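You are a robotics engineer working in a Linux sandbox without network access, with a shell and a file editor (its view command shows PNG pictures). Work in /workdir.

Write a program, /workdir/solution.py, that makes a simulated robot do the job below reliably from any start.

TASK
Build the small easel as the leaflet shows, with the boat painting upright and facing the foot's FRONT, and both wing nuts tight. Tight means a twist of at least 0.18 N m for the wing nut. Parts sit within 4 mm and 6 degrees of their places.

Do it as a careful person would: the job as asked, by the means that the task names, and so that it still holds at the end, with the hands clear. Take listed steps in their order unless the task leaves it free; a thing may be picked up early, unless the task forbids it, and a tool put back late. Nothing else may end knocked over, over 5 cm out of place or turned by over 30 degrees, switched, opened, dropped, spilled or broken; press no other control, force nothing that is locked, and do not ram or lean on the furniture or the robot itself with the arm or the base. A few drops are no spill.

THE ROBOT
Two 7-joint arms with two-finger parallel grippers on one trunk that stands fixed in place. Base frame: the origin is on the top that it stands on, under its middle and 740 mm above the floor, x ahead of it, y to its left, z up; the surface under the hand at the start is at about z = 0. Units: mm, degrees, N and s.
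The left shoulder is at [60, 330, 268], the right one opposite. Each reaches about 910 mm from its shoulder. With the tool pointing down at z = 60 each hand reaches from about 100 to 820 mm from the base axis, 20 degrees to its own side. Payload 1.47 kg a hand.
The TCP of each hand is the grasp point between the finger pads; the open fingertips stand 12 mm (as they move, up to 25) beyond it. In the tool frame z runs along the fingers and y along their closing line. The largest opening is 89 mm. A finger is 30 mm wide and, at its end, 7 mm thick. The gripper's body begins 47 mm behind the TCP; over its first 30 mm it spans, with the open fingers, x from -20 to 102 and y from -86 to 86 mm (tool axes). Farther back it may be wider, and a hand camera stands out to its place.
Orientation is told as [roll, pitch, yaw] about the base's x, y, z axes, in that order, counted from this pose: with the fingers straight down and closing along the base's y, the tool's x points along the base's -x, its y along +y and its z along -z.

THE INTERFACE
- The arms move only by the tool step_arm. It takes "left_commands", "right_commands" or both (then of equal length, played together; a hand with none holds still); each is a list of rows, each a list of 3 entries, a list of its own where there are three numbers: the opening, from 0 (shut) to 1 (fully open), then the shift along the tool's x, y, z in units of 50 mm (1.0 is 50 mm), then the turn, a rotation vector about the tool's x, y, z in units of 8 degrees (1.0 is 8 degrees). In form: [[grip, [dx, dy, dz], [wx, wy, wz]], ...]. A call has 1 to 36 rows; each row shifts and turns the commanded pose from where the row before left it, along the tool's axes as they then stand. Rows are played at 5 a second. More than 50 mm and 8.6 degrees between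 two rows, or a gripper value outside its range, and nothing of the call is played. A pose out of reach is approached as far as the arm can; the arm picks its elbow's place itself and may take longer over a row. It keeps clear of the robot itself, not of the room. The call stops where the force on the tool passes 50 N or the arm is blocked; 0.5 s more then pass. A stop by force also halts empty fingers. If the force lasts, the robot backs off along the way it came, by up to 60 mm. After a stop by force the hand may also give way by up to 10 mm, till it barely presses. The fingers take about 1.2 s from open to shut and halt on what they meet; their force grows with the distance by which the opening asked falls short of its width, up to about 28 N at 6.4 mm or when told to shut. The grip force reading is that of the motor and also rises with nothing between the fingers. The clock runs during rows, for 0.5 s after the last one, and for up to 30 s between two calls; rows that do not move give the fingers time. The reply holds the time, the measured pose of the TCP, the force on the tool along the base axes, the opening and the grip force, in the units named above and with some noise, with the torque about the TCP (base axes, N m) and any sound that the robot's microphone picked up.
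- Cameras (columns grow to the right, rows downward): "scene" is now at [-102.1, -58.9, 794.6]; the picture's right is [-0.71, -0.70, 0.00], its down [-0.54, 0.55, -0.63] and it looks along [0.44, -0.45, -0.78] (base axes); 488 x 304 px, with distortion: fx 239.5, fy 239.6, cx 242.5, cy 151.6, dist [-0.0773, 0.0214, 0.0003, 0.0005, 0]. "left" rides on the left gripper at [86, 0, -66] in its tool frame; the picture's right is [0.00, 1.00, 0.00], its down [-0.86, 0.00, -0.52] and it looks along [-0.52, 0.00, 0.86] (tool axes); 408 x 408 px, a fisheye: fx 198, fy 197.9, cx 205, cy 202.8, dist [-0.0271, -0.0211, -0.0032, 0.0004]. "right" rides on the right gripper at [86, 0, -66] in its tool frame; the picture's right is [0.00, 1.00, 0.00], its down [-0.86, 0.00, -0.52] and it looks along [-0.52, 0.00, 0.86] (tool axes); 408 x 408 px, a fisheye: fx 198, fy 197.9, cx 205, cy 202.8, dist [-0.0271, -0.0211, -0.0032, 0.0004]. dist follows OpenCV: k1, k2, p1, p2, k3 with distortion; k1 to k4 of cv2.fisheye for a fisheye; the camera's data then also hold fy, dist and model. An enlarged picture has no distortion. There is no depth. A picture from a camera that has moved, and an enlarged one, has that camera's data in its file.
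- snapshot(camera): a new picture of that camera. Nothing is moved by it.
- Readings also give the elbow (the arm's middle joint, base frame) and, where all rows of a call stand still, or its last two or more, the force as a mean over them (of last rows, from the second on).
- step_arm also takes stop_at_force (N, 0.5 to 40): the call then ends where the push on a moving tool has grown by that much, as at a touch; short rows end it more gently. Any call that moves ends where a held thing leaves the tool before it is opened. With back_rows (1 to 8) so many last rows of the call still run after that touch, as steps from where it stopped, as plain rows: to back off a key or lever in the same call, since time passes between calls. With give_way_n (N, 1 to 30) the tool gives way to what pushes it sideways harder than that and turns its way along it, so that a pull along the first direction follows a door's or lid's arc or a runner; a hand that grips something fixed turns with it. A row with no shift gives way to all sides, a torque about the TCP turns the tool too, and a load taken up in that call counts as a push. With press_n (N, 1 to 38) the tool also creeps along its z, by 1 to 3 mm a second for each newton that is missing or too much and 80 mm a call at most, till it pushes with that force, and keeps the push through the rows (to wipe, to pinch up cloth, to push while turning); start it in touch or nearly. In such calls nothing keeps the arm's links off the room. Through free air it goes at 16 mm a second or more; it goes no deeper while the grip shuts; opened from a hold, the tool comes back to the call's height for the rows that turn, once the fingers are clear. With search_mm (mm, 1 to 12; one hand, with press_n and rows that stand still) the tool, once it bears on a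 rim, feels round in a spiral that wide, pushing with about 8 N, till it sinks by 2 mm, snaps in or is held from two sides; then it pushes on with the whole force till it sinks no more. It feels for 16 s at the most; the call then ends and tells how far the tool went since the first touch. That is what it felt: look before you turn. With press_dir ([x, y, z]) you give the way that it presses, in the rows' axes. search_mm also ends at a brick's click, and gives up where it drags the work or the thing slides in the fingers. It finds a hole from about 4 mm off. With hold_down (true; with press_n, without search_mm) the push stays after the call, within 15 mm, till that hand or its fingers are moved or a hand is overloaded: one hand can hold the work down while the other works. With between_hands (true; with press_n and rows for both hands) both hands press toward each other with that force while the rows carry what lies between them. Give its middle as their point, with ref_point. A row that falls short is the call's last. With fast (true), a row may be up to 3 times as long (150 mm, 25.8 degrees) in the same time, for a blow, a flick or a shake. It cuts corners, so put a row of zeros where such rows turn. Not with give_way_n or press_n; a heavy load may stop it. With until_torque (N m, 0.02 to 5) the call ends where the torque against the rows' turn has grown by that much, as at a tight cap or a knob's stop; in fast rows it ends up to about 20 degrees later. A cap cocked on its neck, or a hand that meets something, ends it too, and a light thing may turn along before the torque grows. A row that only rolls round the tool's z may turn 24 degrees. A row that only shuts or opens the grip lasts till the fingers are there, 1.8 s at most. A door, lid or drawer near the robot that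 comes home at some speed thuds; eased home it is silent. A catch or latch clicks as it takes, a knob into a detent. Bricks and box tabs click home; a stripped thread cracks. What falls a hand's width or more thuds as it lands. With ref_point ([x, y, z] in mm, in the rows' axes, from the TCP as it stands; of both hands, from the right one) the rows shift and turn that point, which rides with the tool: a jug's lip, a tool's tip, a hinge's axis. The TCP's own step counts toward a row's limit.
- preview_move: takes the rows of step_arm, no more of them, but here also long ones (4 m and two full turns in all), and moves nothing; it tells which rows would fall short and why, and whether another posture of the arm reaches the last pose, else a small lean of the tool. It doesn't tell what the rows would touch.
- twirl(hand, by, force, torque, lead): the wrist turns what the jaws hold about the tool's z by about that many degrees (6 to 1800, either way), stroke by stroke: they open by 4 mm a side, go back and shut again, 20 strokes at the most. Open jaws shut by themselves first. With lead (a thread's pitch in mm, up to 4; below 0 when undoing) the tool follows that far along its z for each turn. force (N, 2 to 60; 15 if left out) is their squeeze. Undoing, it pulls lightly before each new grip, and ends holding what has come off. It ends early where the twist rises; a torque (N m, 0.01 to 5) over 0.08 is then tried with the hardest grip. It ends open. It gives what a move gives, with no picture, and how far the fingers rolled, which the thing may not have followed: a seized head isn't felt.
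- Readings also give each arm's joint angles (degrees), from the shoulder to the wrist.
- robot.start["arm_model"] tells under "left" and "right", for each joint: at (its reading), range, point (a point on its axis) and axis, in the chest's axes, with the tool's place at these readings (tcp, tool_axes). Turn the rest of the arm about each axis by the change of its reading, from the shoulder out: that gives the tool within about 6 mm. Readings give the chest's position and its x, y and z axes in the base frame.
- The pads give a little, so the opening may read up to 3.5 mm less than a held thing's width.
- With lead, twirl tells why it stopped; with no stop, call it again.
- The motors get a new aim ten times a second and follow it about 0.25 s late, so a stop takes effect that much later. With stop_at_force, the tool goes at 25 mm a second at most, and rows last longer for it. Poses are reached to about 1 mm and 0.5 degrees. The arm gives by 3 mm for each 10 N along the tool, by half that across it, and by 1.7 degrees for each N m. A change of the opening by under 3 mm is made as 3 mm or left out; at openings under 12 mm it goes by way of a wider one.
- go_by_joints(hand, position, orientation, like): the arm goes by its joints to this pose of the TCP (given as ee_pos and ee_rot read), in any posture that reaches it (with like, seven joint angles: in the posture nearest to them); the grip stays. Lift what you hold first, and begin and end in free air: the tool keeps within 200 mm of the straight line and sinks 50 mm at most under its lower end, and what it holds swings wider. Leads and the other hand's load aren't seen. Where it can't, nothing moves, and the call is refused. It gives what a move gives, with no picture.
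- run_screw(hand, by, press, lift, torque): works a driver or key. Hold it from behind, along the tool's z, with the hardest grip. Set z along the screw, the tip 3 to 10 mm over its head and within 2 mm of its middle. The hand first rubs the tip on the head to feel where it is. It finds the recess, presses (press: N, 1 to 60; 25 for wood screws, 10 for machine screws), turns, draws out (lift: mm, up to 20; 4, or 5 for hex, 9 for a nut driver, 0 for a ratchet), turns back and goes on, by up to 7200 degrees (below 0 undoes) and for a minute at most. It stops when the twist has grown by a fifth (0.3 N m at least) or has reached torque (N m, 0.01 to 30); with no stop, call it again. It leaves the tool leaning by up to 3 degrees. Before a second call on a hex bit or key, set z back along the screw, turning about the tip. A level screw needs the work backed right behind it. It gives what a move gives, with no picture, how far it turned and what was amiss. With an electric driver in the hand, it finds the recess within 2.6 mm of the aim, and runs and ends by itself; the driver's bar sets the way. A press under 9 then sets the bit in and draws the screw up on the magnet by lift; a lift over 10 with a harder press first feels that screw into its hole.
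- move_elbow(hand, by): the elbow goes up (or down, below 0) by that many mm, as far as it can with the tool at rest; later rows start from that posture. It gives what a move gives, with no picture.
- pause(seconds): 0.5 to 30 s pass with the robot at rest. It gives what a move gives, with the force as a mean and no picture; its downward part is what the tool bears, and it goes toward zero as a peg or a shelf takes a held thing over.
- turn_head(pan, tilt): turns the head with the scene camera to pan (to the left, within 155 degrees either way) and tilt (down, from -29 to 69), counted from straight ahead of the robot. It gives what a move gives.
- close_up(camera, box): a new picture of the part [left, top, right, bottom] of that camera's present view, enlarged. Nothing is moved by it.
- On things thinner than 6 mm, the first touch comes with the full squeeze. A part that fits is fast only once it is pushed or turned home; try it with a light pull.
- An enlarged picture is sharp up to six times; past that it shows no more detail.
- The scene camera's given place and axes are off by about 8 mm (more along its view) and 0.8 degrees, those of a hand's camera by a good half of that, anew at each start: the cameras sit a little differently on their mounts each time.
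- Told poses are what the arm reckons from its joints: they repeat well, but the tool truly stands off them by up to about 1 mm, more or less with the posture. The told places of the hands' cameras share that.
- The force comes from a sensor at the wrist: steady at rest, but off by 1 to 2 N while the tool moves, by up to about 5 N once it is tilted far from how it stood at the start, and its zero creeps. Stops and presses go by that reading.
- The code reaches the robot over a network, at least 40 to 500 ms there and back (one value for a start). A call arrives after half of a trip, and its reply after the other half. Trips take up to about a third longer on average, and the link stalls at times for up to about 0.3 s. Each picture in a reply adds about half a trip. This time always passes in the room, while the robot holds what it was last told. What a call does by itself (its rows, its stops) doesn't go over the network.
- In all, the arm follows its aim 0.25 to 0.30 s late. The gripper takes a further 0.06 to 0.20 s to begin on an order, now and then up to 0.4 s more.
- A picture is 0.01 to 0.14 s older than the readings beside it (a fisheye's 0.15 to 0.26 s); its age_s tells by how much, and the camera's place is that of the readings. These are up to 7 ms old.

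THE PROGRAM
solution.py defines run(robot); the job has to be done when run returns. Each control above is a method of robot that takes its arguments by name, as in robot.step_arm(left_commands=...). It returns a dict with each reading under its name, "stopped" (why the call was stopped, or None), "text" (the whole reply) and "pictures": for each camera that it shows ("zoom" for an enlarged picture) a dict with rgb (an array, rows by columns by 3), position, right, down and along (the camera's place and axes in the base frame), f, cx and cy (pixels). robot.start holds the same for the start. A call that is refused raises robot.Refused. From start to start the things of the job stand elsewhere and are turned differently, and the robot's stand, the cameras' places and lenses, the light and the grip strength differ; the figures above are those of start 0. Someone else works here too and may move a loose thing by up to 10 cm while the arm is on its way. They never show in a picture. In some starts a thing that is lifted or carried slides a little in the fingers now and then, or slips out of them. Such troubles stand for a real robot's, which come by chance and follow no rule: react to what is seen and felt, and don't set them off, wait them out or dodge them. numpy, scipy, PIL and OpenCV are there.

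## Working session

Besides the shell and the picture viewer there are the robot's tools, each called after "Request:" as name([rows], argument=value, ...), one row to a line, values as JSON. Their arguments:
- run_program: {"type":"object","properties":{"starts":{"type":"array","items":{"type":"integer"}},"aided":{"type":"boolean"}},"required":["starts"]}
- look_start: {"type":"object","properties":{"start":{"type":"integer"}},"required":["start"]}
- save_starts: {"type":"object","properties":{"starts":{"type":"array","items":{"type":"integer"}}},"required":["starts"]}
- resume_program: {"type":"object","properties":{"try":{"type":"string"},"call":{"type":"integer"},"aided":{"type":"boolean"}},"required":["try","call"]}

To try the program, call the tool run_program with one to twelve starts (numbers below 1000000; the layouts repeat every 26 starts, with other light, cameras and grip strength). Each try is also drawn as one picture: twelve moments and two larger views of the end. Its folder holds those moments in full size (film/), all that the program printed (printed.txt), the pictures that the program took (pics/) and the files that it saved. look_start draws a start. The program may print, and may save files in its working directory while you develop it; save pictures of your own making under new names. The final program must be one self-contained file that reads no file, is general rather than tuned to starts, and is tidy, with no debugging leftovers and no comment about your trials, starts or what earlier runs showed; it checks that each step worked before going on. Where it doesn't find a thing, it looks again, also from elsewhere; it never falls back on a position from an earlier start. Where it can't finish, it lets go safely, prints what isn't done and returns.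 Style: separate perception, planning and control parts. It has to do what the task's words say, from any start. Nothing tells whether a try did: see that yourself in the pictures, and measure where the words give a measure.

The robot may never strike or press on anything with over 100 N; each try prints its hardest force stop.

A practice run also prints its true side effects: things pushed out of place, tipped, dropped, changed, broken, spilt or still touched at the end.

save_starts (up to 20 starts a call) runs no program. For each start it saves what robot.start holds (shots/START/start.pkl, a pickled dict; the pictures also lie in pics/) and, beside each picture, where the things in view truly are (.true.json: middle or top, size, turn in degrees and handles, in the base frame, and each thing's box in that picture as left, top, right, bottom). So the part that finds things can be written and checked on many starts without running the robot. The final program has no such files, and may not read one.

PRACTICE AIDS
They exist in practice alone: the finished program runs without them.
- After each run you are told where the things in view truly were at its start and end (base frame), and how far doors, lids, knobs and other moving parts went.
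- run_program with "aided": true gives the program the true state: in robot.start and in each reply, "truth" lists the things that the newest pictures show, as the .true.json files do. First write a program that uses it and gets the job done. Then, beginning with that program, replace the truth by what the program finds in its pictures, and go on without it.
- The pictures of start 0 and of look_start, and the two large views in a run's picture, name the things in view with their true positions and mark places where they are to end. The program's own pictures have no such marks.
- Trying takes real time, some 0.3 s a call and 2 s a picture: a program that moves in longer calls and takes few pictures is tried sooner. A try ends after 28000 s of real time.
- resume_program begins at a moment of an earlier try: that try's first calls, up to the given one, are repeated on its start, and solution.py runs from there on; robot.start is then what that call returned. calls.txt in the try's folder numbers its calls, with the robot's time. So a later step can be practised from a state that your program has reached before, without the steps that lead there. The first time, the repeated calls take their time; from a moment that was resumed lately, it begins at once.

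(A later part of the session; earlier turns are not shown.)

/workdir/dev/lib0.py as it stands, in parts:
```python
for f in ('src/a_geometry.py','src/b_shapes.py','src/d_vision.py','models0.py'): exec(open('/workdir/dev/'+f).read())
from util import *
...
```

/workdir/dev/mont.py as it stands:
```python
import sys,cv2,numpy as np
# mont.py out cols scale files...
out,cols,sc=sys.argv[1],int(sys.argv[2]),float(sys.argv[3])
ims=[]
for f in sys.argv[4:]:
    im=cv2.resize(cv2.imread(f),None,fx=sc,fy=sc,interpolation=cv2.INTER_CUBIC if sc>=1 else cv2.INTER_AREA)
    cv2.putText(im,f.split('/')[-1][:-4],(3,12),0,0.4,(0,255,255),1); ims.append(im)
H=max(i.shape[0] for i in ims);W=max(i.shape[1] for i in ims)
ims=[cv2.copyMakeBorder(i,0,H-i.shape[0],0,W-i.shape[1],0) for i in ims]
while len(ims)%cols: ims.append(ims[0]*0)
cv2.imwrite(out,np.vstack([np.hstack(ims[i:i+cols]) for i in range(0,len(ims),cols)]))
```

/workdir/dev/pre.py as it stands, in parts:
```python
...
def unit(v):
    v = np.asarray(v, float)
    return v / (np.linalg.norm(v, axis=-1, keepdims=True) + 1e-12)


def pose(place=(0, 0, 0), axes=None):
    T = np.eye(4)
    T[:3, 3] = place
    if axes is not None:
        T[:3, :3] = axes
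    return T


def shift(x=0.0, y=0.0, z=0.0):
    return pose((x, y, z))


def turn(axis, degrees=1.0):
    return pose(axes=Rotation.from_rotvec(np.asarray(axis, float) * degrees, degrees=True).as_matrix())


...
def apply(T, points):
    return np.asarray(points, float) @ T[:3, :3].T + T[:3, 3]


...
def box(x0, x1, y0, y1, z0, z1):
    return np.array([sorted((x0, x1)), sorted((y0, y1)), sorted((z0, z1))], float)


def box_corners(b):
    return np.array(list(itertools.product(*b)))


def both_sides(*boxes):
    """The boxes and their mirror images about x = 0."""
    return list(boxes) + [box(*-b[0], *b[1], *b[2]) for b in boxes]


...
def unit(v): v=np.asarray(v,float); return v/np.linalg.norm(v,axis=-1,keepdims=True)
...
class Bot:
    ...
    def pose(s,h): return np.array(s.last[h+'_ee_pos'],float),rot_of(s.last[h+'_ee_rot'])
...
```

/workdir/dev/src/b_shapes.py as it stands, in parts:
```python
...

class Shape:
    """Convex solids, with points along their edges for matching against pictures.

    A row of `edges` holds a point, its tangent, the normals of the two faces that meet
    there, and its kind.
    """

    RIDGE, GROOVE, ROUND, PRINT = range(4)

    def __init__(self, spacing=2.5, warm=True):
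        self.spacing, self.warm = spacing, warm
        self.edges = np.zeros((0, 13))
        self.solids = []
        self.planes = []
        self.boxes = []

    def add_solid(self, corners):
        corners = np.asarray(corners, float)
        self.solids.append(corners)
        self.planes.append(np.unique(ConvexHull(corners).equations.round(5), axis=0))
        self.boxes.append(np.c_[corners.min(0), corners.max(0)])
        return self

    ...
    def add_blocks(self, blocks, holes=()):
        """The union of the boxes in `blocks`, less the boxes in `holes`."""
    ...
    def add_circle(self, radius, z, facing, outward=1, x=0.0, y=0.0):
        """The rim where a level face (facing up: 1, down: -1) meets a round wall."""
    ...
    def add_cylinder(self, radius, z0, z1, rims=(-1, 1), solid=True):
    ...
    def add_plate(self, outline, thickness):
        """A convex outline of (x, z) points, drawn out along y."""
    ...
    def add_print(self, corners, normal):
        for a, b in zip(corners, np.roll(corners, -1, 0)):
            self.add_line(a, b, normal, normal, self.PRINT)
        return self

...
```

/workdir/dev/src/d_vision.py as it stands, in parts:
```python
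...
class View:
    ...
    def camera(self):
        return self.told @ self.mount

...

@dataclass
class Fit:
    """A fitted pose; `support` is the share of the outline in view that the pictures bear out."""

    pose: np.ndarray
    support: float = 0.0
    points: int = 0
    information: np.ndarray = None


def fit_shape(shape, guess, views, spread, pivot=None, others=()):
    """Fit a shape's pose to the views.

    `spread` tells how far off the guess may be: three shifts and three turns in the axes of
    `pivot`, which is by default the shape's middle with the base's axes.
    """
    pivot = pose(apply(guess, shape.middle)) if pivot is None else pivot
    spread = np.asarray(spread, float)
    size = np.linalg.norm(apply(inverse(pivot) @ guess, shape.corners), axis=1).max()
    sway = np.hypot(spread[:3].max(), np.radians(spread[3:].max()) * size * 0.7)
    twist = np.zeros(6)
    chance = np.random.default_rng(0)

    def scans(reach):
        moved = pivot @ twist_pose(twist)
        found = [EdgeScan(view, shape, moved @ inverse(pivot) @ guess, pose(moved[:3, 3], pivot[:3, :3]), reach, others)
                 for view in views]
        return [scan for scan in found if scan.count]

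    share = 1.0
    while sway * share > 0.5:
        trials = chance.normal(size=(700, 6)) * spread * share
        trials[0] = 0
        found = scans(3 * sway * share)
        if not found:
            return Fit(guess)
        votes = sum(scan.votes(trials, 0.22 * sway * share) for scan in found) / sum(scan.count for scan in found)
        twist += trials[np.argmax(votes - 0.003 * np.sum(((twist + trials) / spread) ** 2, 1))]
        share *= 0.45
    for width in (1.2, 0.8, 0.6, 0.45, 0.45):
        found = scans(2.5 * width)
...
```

View /workdir/dev/m.png

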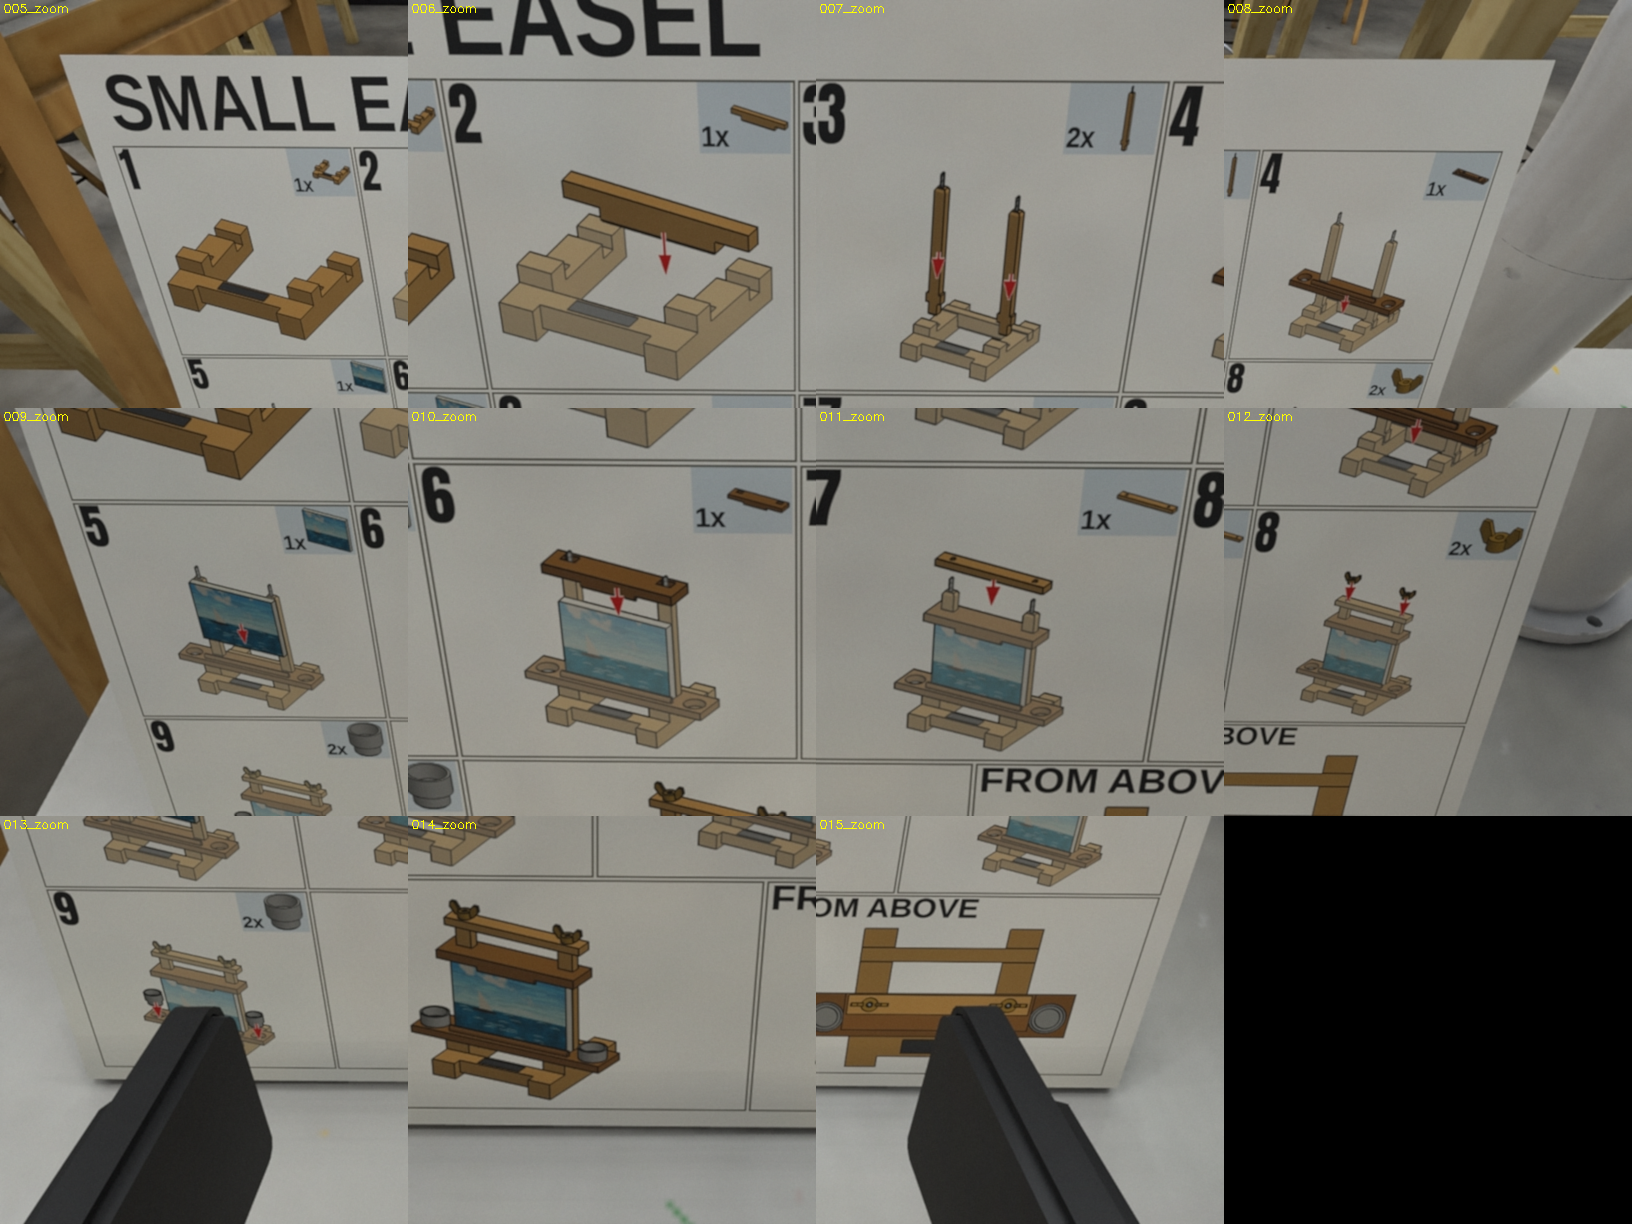

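View /workdir/dev/m2.png

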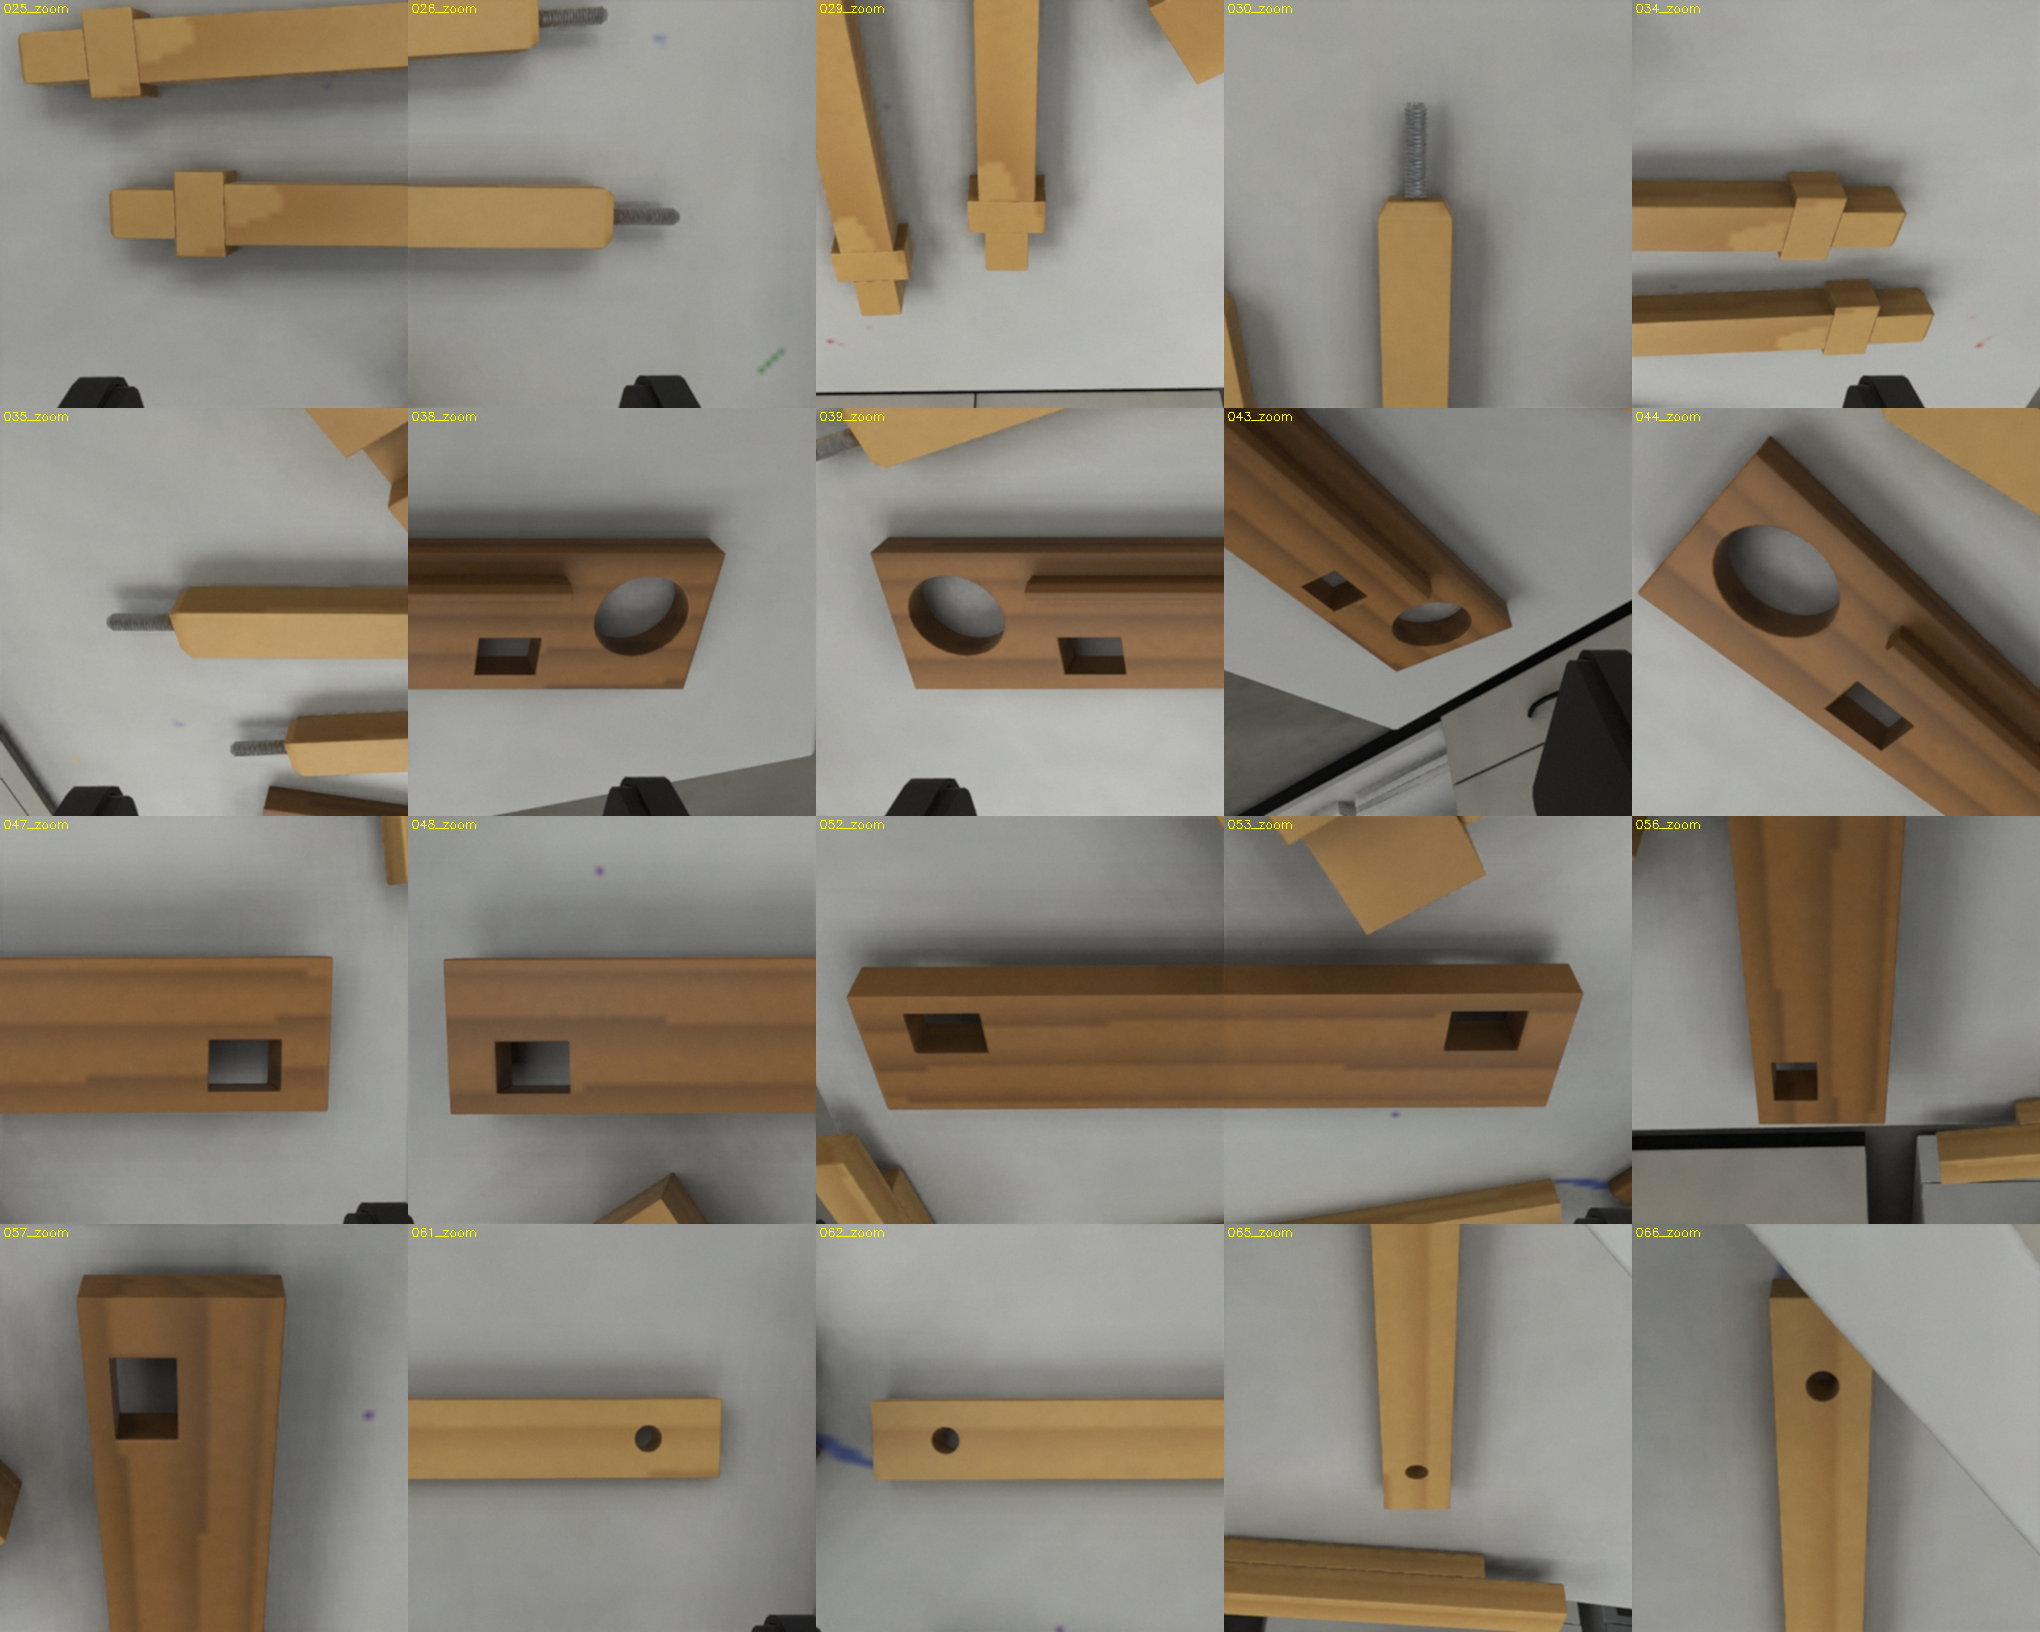

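```bash
cd /workdir; ls runs/011_start1/pics | grep zoom | tr '\n' ' '; python dev/mont.py dev/m.png 5 1 runs/011_start1/pics/*zoom.png
```

```text
056_zoom.json 056_zoom.png 058_zoom.json 058_zoom.png 061_zoom.json 061_zoom.png 062_zoom.json 062_zoom.png 066_zoom.json 066_zoom.png 067_zoom.json 067_zoom.png 071_zoom.json 071_zoom.png 072_zoom.json 072_zoom.png 077_zoom.json 077_zoom.png 078_zoom.json 078_zoom.png 
```

View /workdir/dev/m.png

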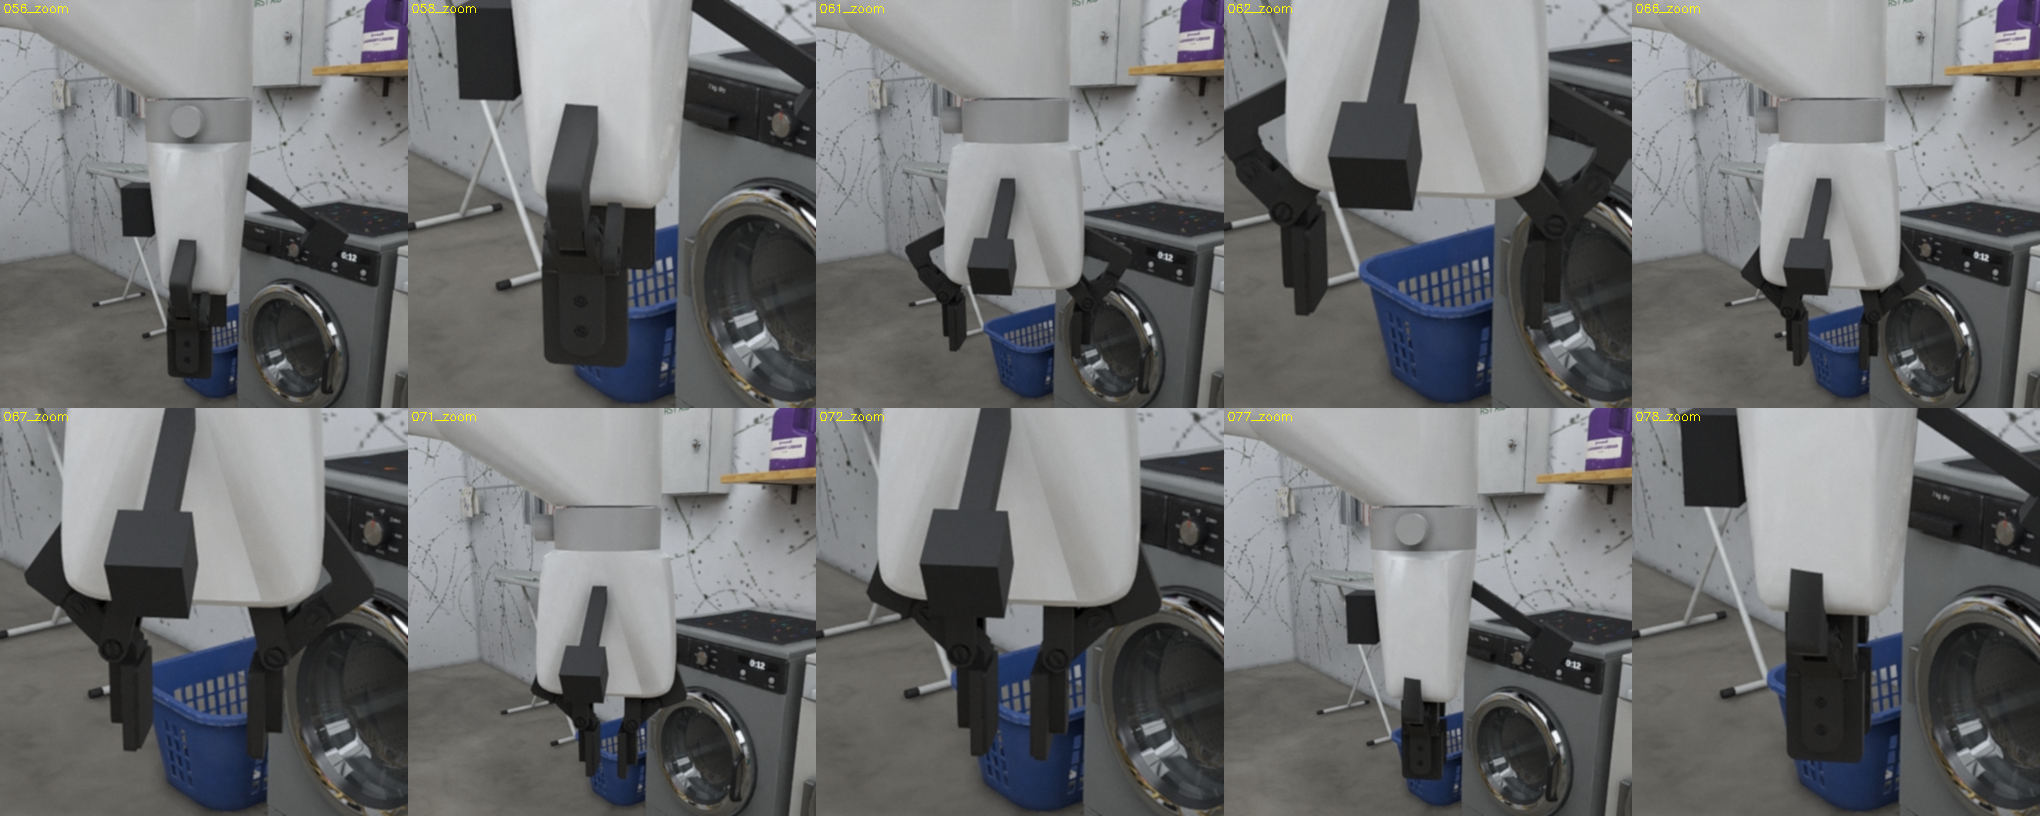

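```bash
cd /workdir/dev/src; python - <<'E'
s=open('b_shapes.py').read()
s=s.replace('''class Shape:
    """Convex''','''@dataclass
class Boxes:
    """Rounded boxes, each with a frame, half sizes and a radius by which it is swollen."""

    frames: np.ndarray
    halves: np.ndarray
    radii: np.ndarray

    @classmethod
    def of(cls, boxes, frame=np.eye(4), radius=0.0):
        boxes = np.reshape(boxes, (-1, 3, 2))
        frames = np.reshape([frame @ pose(middle) for middle in boxes.mean(2)], (-1, 4, 4))
        return cls(frames, (boxes[..., 1] - boxes[..., 0]) / 2, np.full(len(boxes), float(radius)))

    def __add__(self, other):
        return Boxes(*(np.concatenate(pair) for pair in zip(vars(self).values(), vars(other).values())))

    def at(self, poses, swell=0.0):
        """A copy of the boxes at each of the poses."""
        poses = np.reshape(poses, (-1, 1, 4, 4))
        return Boxes((poses @ self.frames).reshape(-1, 4, 4), np.tile(self.halves, (len(poses), 1)),
                     np.tile(self.radii + swell, len(poses)))

    def gaps(self, other, horizon=40.0):
        """For each box the least distance to any of the others, by the test of separating axes."""
        offsets = np.einsum('mnk,nkj->mnj', self.frames[:, None, :3, 3] - other.frames[:, :3, 3], other.frames[:, :3, :3])
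        rough = np.linalg.norm(np.maximum(np.abs(offsets) - other.halves, 0), axis=2) - other.radii
        mine, theirs = np.nonzero(rough < horizon + (np.linalg.norm(self.halves, axis=1) + self.radii)[:, None])
        a, b, t = other.halves[theirs], self.halves[mine], offsets[mine, theirs]
        R = other.frames[theirs, :3, :3].transpose(0, 2, 1) @ self.frames[mine, :3, :3]
        size = np.abs(R)
        by_first = np.abs(t) - a - np.einsum('kij,kj->ki', size, b)
        by_second = np.abs(np.einsum('ki,kij->kj', t, R)) - b - np.einsum('ki,kij->kj', a, size)
        u, v = [1, 2, 0], [2, 0, 1]
        by_edges = (np.abs(t[:, v, None] * R[:, u] - t[:, u, None] * R[:, v])
                    - a[:, u, None] * size[:, v] - a[:, v, None] * size[:, u]
                    - b[:, None, u] * size[:, :, v] - b[:, None, v] * size[:, :, u])
        by_edges = np.where(size < 0.999, by_edges / np.sqrt(np.maximum(1 - R * R, 1e-6)), -np.inf)
        found = np.c_[by_first, by_second, by_edges.reshape(-1, 9)].max(1) - self.radii[mine] - other.radii[theirs]
        least = np.full(len(self.radii), horizon)
        np.minimum.at(least, mine, found)
        return least


class Shape:
    """Convex''')
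s=s.replace('''        self.boxes = []
''','''        self.boxes = Boxes.of([])
''')
s=s.replace('''    def add_solid(self, corners):
        corners = np.asarray(corners, float)
''','''    def add_solid(self, corners, frame=np.eye(4)):
        self.boxes += Boxes.of(np.c_[np.min(corners, 0), np.max(corners, 0)], frame)
        corners = apply(frame, corners)
''')
s=s.replace('''        self.boxes.append(np.c_[corners.min(0), corners.max(0)])
''','')
open('b_shapes.py','w').write(s)
E
cat > c_catalogue.py <<'E'


# ======================================================================================
# The catalogue. A part's frame is that of the built easel: x right, y back, z up.
# ======================================================================================

def fingertip_depth(opening):
    """How far the fingertips stand beyond the TCP; they swing on links 55 mm long."""
    return np.sqrt(55 ** 2 - (opening / 2 - 8.9) ** 2) - 30


def hand_shape(opening):
    tip, pad = fingertip_depth(opening), opening / 2
    hand = Shape()
    for side in (1, -1):
        hand.add_solid(box_corners(box(-16, 16, side * pad, side * (pad + 7), tip - 48, tip)))
        hand.add_solid(box_corners(box(-16, 16, side * pad, side * (pad + 13), tip - 48, tip - 12)))
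        hand.add_solid(box_corners(box(-16, 16, side * (pad + 4), side * (pad + 19), tip - 54, tip - 36)))
        hand.add_solid(box_corners(box(-8, 8, side * (pad + 10), side * (56 + 0.35 * opening), -85, tip - 45)))
    for b in (box(-26, 26, -54, 54, -80, -44), box(-38, 38, -54, 54, -180, -80), box(-62, -38, -22, 22, -120, -78),
              box(68, 108, -15, 15, -100, -58), box(30, 80, -7, 7, -126, -80)):
        hand.add_solid(box_corners(b))
    return hand


@dataclass
class Grasp:
    """The tool's pose in the part's frame, the part's width between the pads, and how poor a hold it is."""

    tool: np.ndarray
    width: float
    cost: float


def pinches(points, across, width, leans, depths, cost=0.0, asides=(0,)):
    """Grasps that close along `across` on each point, the better ones first in each list.

    The tool points down, but for its lean about the closing line, which raises the camera.
    The fingertips end a depth beyond the point, and their middle lies aside of it.
    """
    grasps = []
    for (a, point), (b, lean), (c, depth), (d, aside), side in itertools.product(
            *map(enumerate, (points, leans, depths, asides)), (1, -1)):
        closing = side * unit(across)
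        down = -Z if abs(closing[2]) < 0.5 else Y
        tool = pose(point, np.c_[np.cross(closing, down), closing, down]) @ turn(Y, lean)
        grasps.append(Grasp(tool @ shift(x=aside, z=depth - fingertip_depth(width)), width, cost + a + b + c + d))
    return grasps


def along_x(offsets, y, z):
    return [(x, y, z) for x in offsets]


@dataclass(eq=False)
class Kind:
    """A kind of thing.

    `rests` are the turns in which it can lie on the table, the usual one first; `twins` the
    turns that leave it the same; `places` its poses in the foot's frame; and `travel` how far
    above its place it is free of the easel.
    """

    name: str
    shape: Shape
    rests: list = field(default_factory=lambda: [np.eye(4)])
    twins: list = field(default_factory=lambda: [np.eye(4)])
    places: list = field(default_factory=list)
    travel: float = 0.0
    grasps: list = field(default_factory=list)

    def resting(self, x, y, yaw, rest=0):
        """The pose in which it lies on the table with its middle over (x, y)."""
        turned = turn(Z, yaw) @ self.rests[rest] @ pose(-self.shape.middle)
        return shift(x, y, -apply(turned, self.shape.corners)[:, 2].min()) @ turned


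HALF_TURN = [np.eye(4), turn(Z, 180)]
ON_FACE, ON_BACK, UPSIDE_DOWN = turn(X, 90), turn(X, -90), turn(X, 180)
SPAN, UPRIGHT_Y = 70, -5


def make_foot():
    shape = Shape().add_blocks(
        both_sides(box(54, 86, -85, 85, 0, 28), box(54, 86, -45, -21, 28, 44)) + [box(-54, 54, -71, -45, 8, 28)],
        both_sides(box(61.8, 78.2, -12.2, 2.2, 6, 28), box(54, 86, 46.5, 63.5, 14, 28)))
    return Kind('foot', shape.add_print(np.array([[-30, -67, 28], [30, -67, 28], [30, -49, 28], [-30, -49, 28]]), Z))


def make_rail():
    shape = Shape().add_blocks([box(-86, 86, -8, 8, 12, 26), box(-53.5, 53.5, -8, 8, 0, 12)])
    grasps = pinches(along_x((0, 20, -20), 0, 14), Y, 16, (0, 15, -15, 30, -30), (10, 5, 0))
    return Kind('back rail', shape, [np.eye(4), ON_FACE, UPSIDE_DOWN], HALF_TURN, [shift(0, 55, 2)], 28, grasps)


def make_upright():
    shape = Shape().add_blocks([box(-8, 8, -7, 7, 0, 22), box(-14, 14, -7, 7, 22, 38), box(-10, 10, -7, 7, 38, 216)])
    shape.add_cylinder(3, 216, 238, rims=(1,))
    points = [(0, 0, z) for z in (100, 120, 80, 140, 160)]
    grasps = sum((pinches(points, X, 20, [lean], [(5 - 16 * np.cos(np.radians(lean))) / np.sin(np.radians(-lean))], cost)
                  for cost, lean in enumerate((-55, -45, -65, -75, -90))), [])
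    return Kind('upright', shape, [ON_BACK], HALF_TURN, [shift(x, UPRIGHT_Y, 6) for x in (-SPAN, SPAN)], 22, grasps)


def make_ledge():
    shape = Shape().add_blocks([box(-135, 135, -27, 27, 0, 14), box(-85, 85, -19, -14, 14, 21)],
                               both_sides(box(59.3, 80.7, 5.3, 20.7, 0, 14)))
    for x in (-113, 113):
        shape.add_circle(15.5, 14, 1, -1, x, -3)
    grasps = pinches(along_x((0,), -16.5, 14), Y, 5, (0,), (-1.2,))
    return Kind('ledge', shape, places=[shift(0, -18, 44)], travel=200, grasps=grasps)


def make_painting():
    shape = Shape(warm=False).add_blocks([box(-80, 80, -8, 8, 0, 120)])
    grasps = pinches(along_x((0, 15, -15, 30, -30), 0, 110), Y, 16, (0, -10, 10, -20, 20, -30, 30), (12, 6))
    return Kind('painting', shape, [np.eye(4), ON_BACK, ON_FACE], places=[shift(0, -21, 58)], travel=20, grasps=grasps)


def make_clamp():
    shape = Shape().add_blocks([box(-95, 95, -23, 23, 8, 22)], both_sides(box(59.3, 80.7, 1.3, 16.7, 8, 22)))
    grasps = pinches(along_x((0, 15, -15), 0, 15), Y, 46, (0, 15, -15, 30, -30), (7, 3))
    return Kind('canvas clamp', shape, [shift(), UPSIDE_DOWN], places=[shift(0, -14, 170)], travel=74, grasps=grasps)


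def make_head_rail():
    shape = Shape().add_blocks([box(-92, 92, -12, 12, 0, 12)])
    for x in (-SPAN, SPAN):
        shape.add_circle(4, 12, 1, -1, x).add_circle(4, 0, -1, -1, x)
    grasps = pinches(along_x((0, 20, -20), 0, 6), Y, 24, (0, 15, -15, 30, -30), (4, 0, -4))
    return Kind('head rail', shape, [np.eye(4), ON_FACE], HALF_TURN, [shift(0, UPRIGHT_Y, 222)], 22, grasps)


def make_nut():
    shape = Shape(1.2).add_cylinder(8.5, 0, 10).add_circle(3.1, 10, 1, -1).add_circle(4, 0, -1, -1)
    wing = np.array([(6.5, 10.2), (8, 3), (12, 3.1), (18.9, 13.3), (18.3, 21), (12.2, 21)])
    for side in (1, -1):
        shape.add_plate(wing * [side, 1], 4)
    grasps = pinches([(0, 0, 11.5)], Y, 4, (0,), (0,))
    return Kind('wing nut', shape, [np.eye(4), ON_FACE], HALF_TURN,
                [shift(x, UPRIGHT_Y, 234) for x in (-SPAN, SPAN)], 10, grasps)


def make_cup():
    shape = Shape(warm=False).add_cylinder(18.5, 14, 32).add_cylinder(15, 0, 14, rims=(-1,)).add_circle(16, 32, 1, -1)
    rounds = [turn(Z, angle) for angle in range(0, 360, 20)]
    grasps = sum((pinches([(0, 0, 24)], apply(T, Y), 37, (-30, -40, -20, 30, 40), (2, -2)) for T in rounds[:9]), [])
    return Kind('dipper cup', shape, twins=rounds, places=[shift(x, -21, 44) for x in (-113, 113)], travel=14, grasps=grasps)


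def make_holder():
    return Kind('holder', Shape().add_blocks([box(-60, 60, -30, 30, 0, 8), box(-60, 60, 9, 17, 8, 30),
                                              box(-60, 60, -17, -9, 8, 30)]), twins=HALF_TURN)


BOARD = shift(0, -96.5, 2) @ turn(X, -30)


def make_leaflet():
    shape = Shape(warm=False).add_solid(box_corners(box(-210, 210, 0, 110, 0, 160)), BOARD)
    shape.add_solid(box_corners(box(-210, 210, 0, 45, 160, 305)), BOARD)
    return Kind('leaflet', shape.add_solid(box_corners(box(-210, 210, 0, 97, 0, 100))))


FOOT, RAIL, UPRIGHT, LEDGE, PAINTING = make_foot(), make_rail(), make_upright(), make_ledge(), make_painting()
CLAMP, HEAD_RAIL, NUT, CUP = make_clamp(), make_head_rail(), make_nut(), make_cup()
HOLDER, LEAFLET = make_holder(), make_leaflet()
LEAFLET_STEPS = [RAIL, UPRIGHT, UPRIGHT, LEDGE, PAINTING, CLAMP, HEAD_RAIL, NUT, NUT, CUP, CUP]


@dataclass(eq=False)
class Thing:
    """A thing as last seen; `doubt` is how many mm its pose may be off, `place` where it was built in."""

    kind: Kind
    pose: np.ndarray
    doubt: float = 1.0
    place: np.ndarray = None

    @property
    def middle(self):
        return apply(self.pose, self.kind.shape.middle)
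E
cd ..; python - <<'E'
for f in ('a_geometry','b_shapes','c_catalogue'): exec(open('src/'+f+'.py').read())
np.set_printoptions(precision=2,suppress=True)
print([fingertip_depth(w) for w in (0,20,46,54,88.8)])
for g in UPRIGHT.grasps[:2]: print(g)
print(RAIL.grasps[6])
E
```

```text
[np.float64(24.275132427291233), np.float64(24.988998899779943), np.float64(23.161922463357172), np.float64(21.93640341802655), np.float64(12.008927622589937)]
Grasp(tool=array([[  0.  ,   1.  ,   0.  ,   0.  ],
       [  0.57,   0.  ,  -0.82,  24.65],
       [ -0.82,   0.  ,  -0.57, 117.26],
       [  0.  ,   0.  ,   0.  ,   1.  ]]), width=20, cost=0)
Grasp(tool=array([[  0.  ,  -1.  ,   0.  ,   0.  ],
       [ -0.57,   0.  ,   0.82, -24.65],
       [ -0.82,   0.  ,  -0.57, 117.26],
       [  0.  ,   0.  ,   0.  ,   1.  ]]), width=20, cost=0)
Grasp(tool=array([[-0.97,  0.  , -0.26,  3.88],
       [ 0.  ,  1.  ,  0.  ,  0.  ],
       [ 0.26,  0.  , -0.97, 28.48],
       [ 0.  ,  0.  ,  0.  ,  1.  ]]), width=16, cost=1.0)
```

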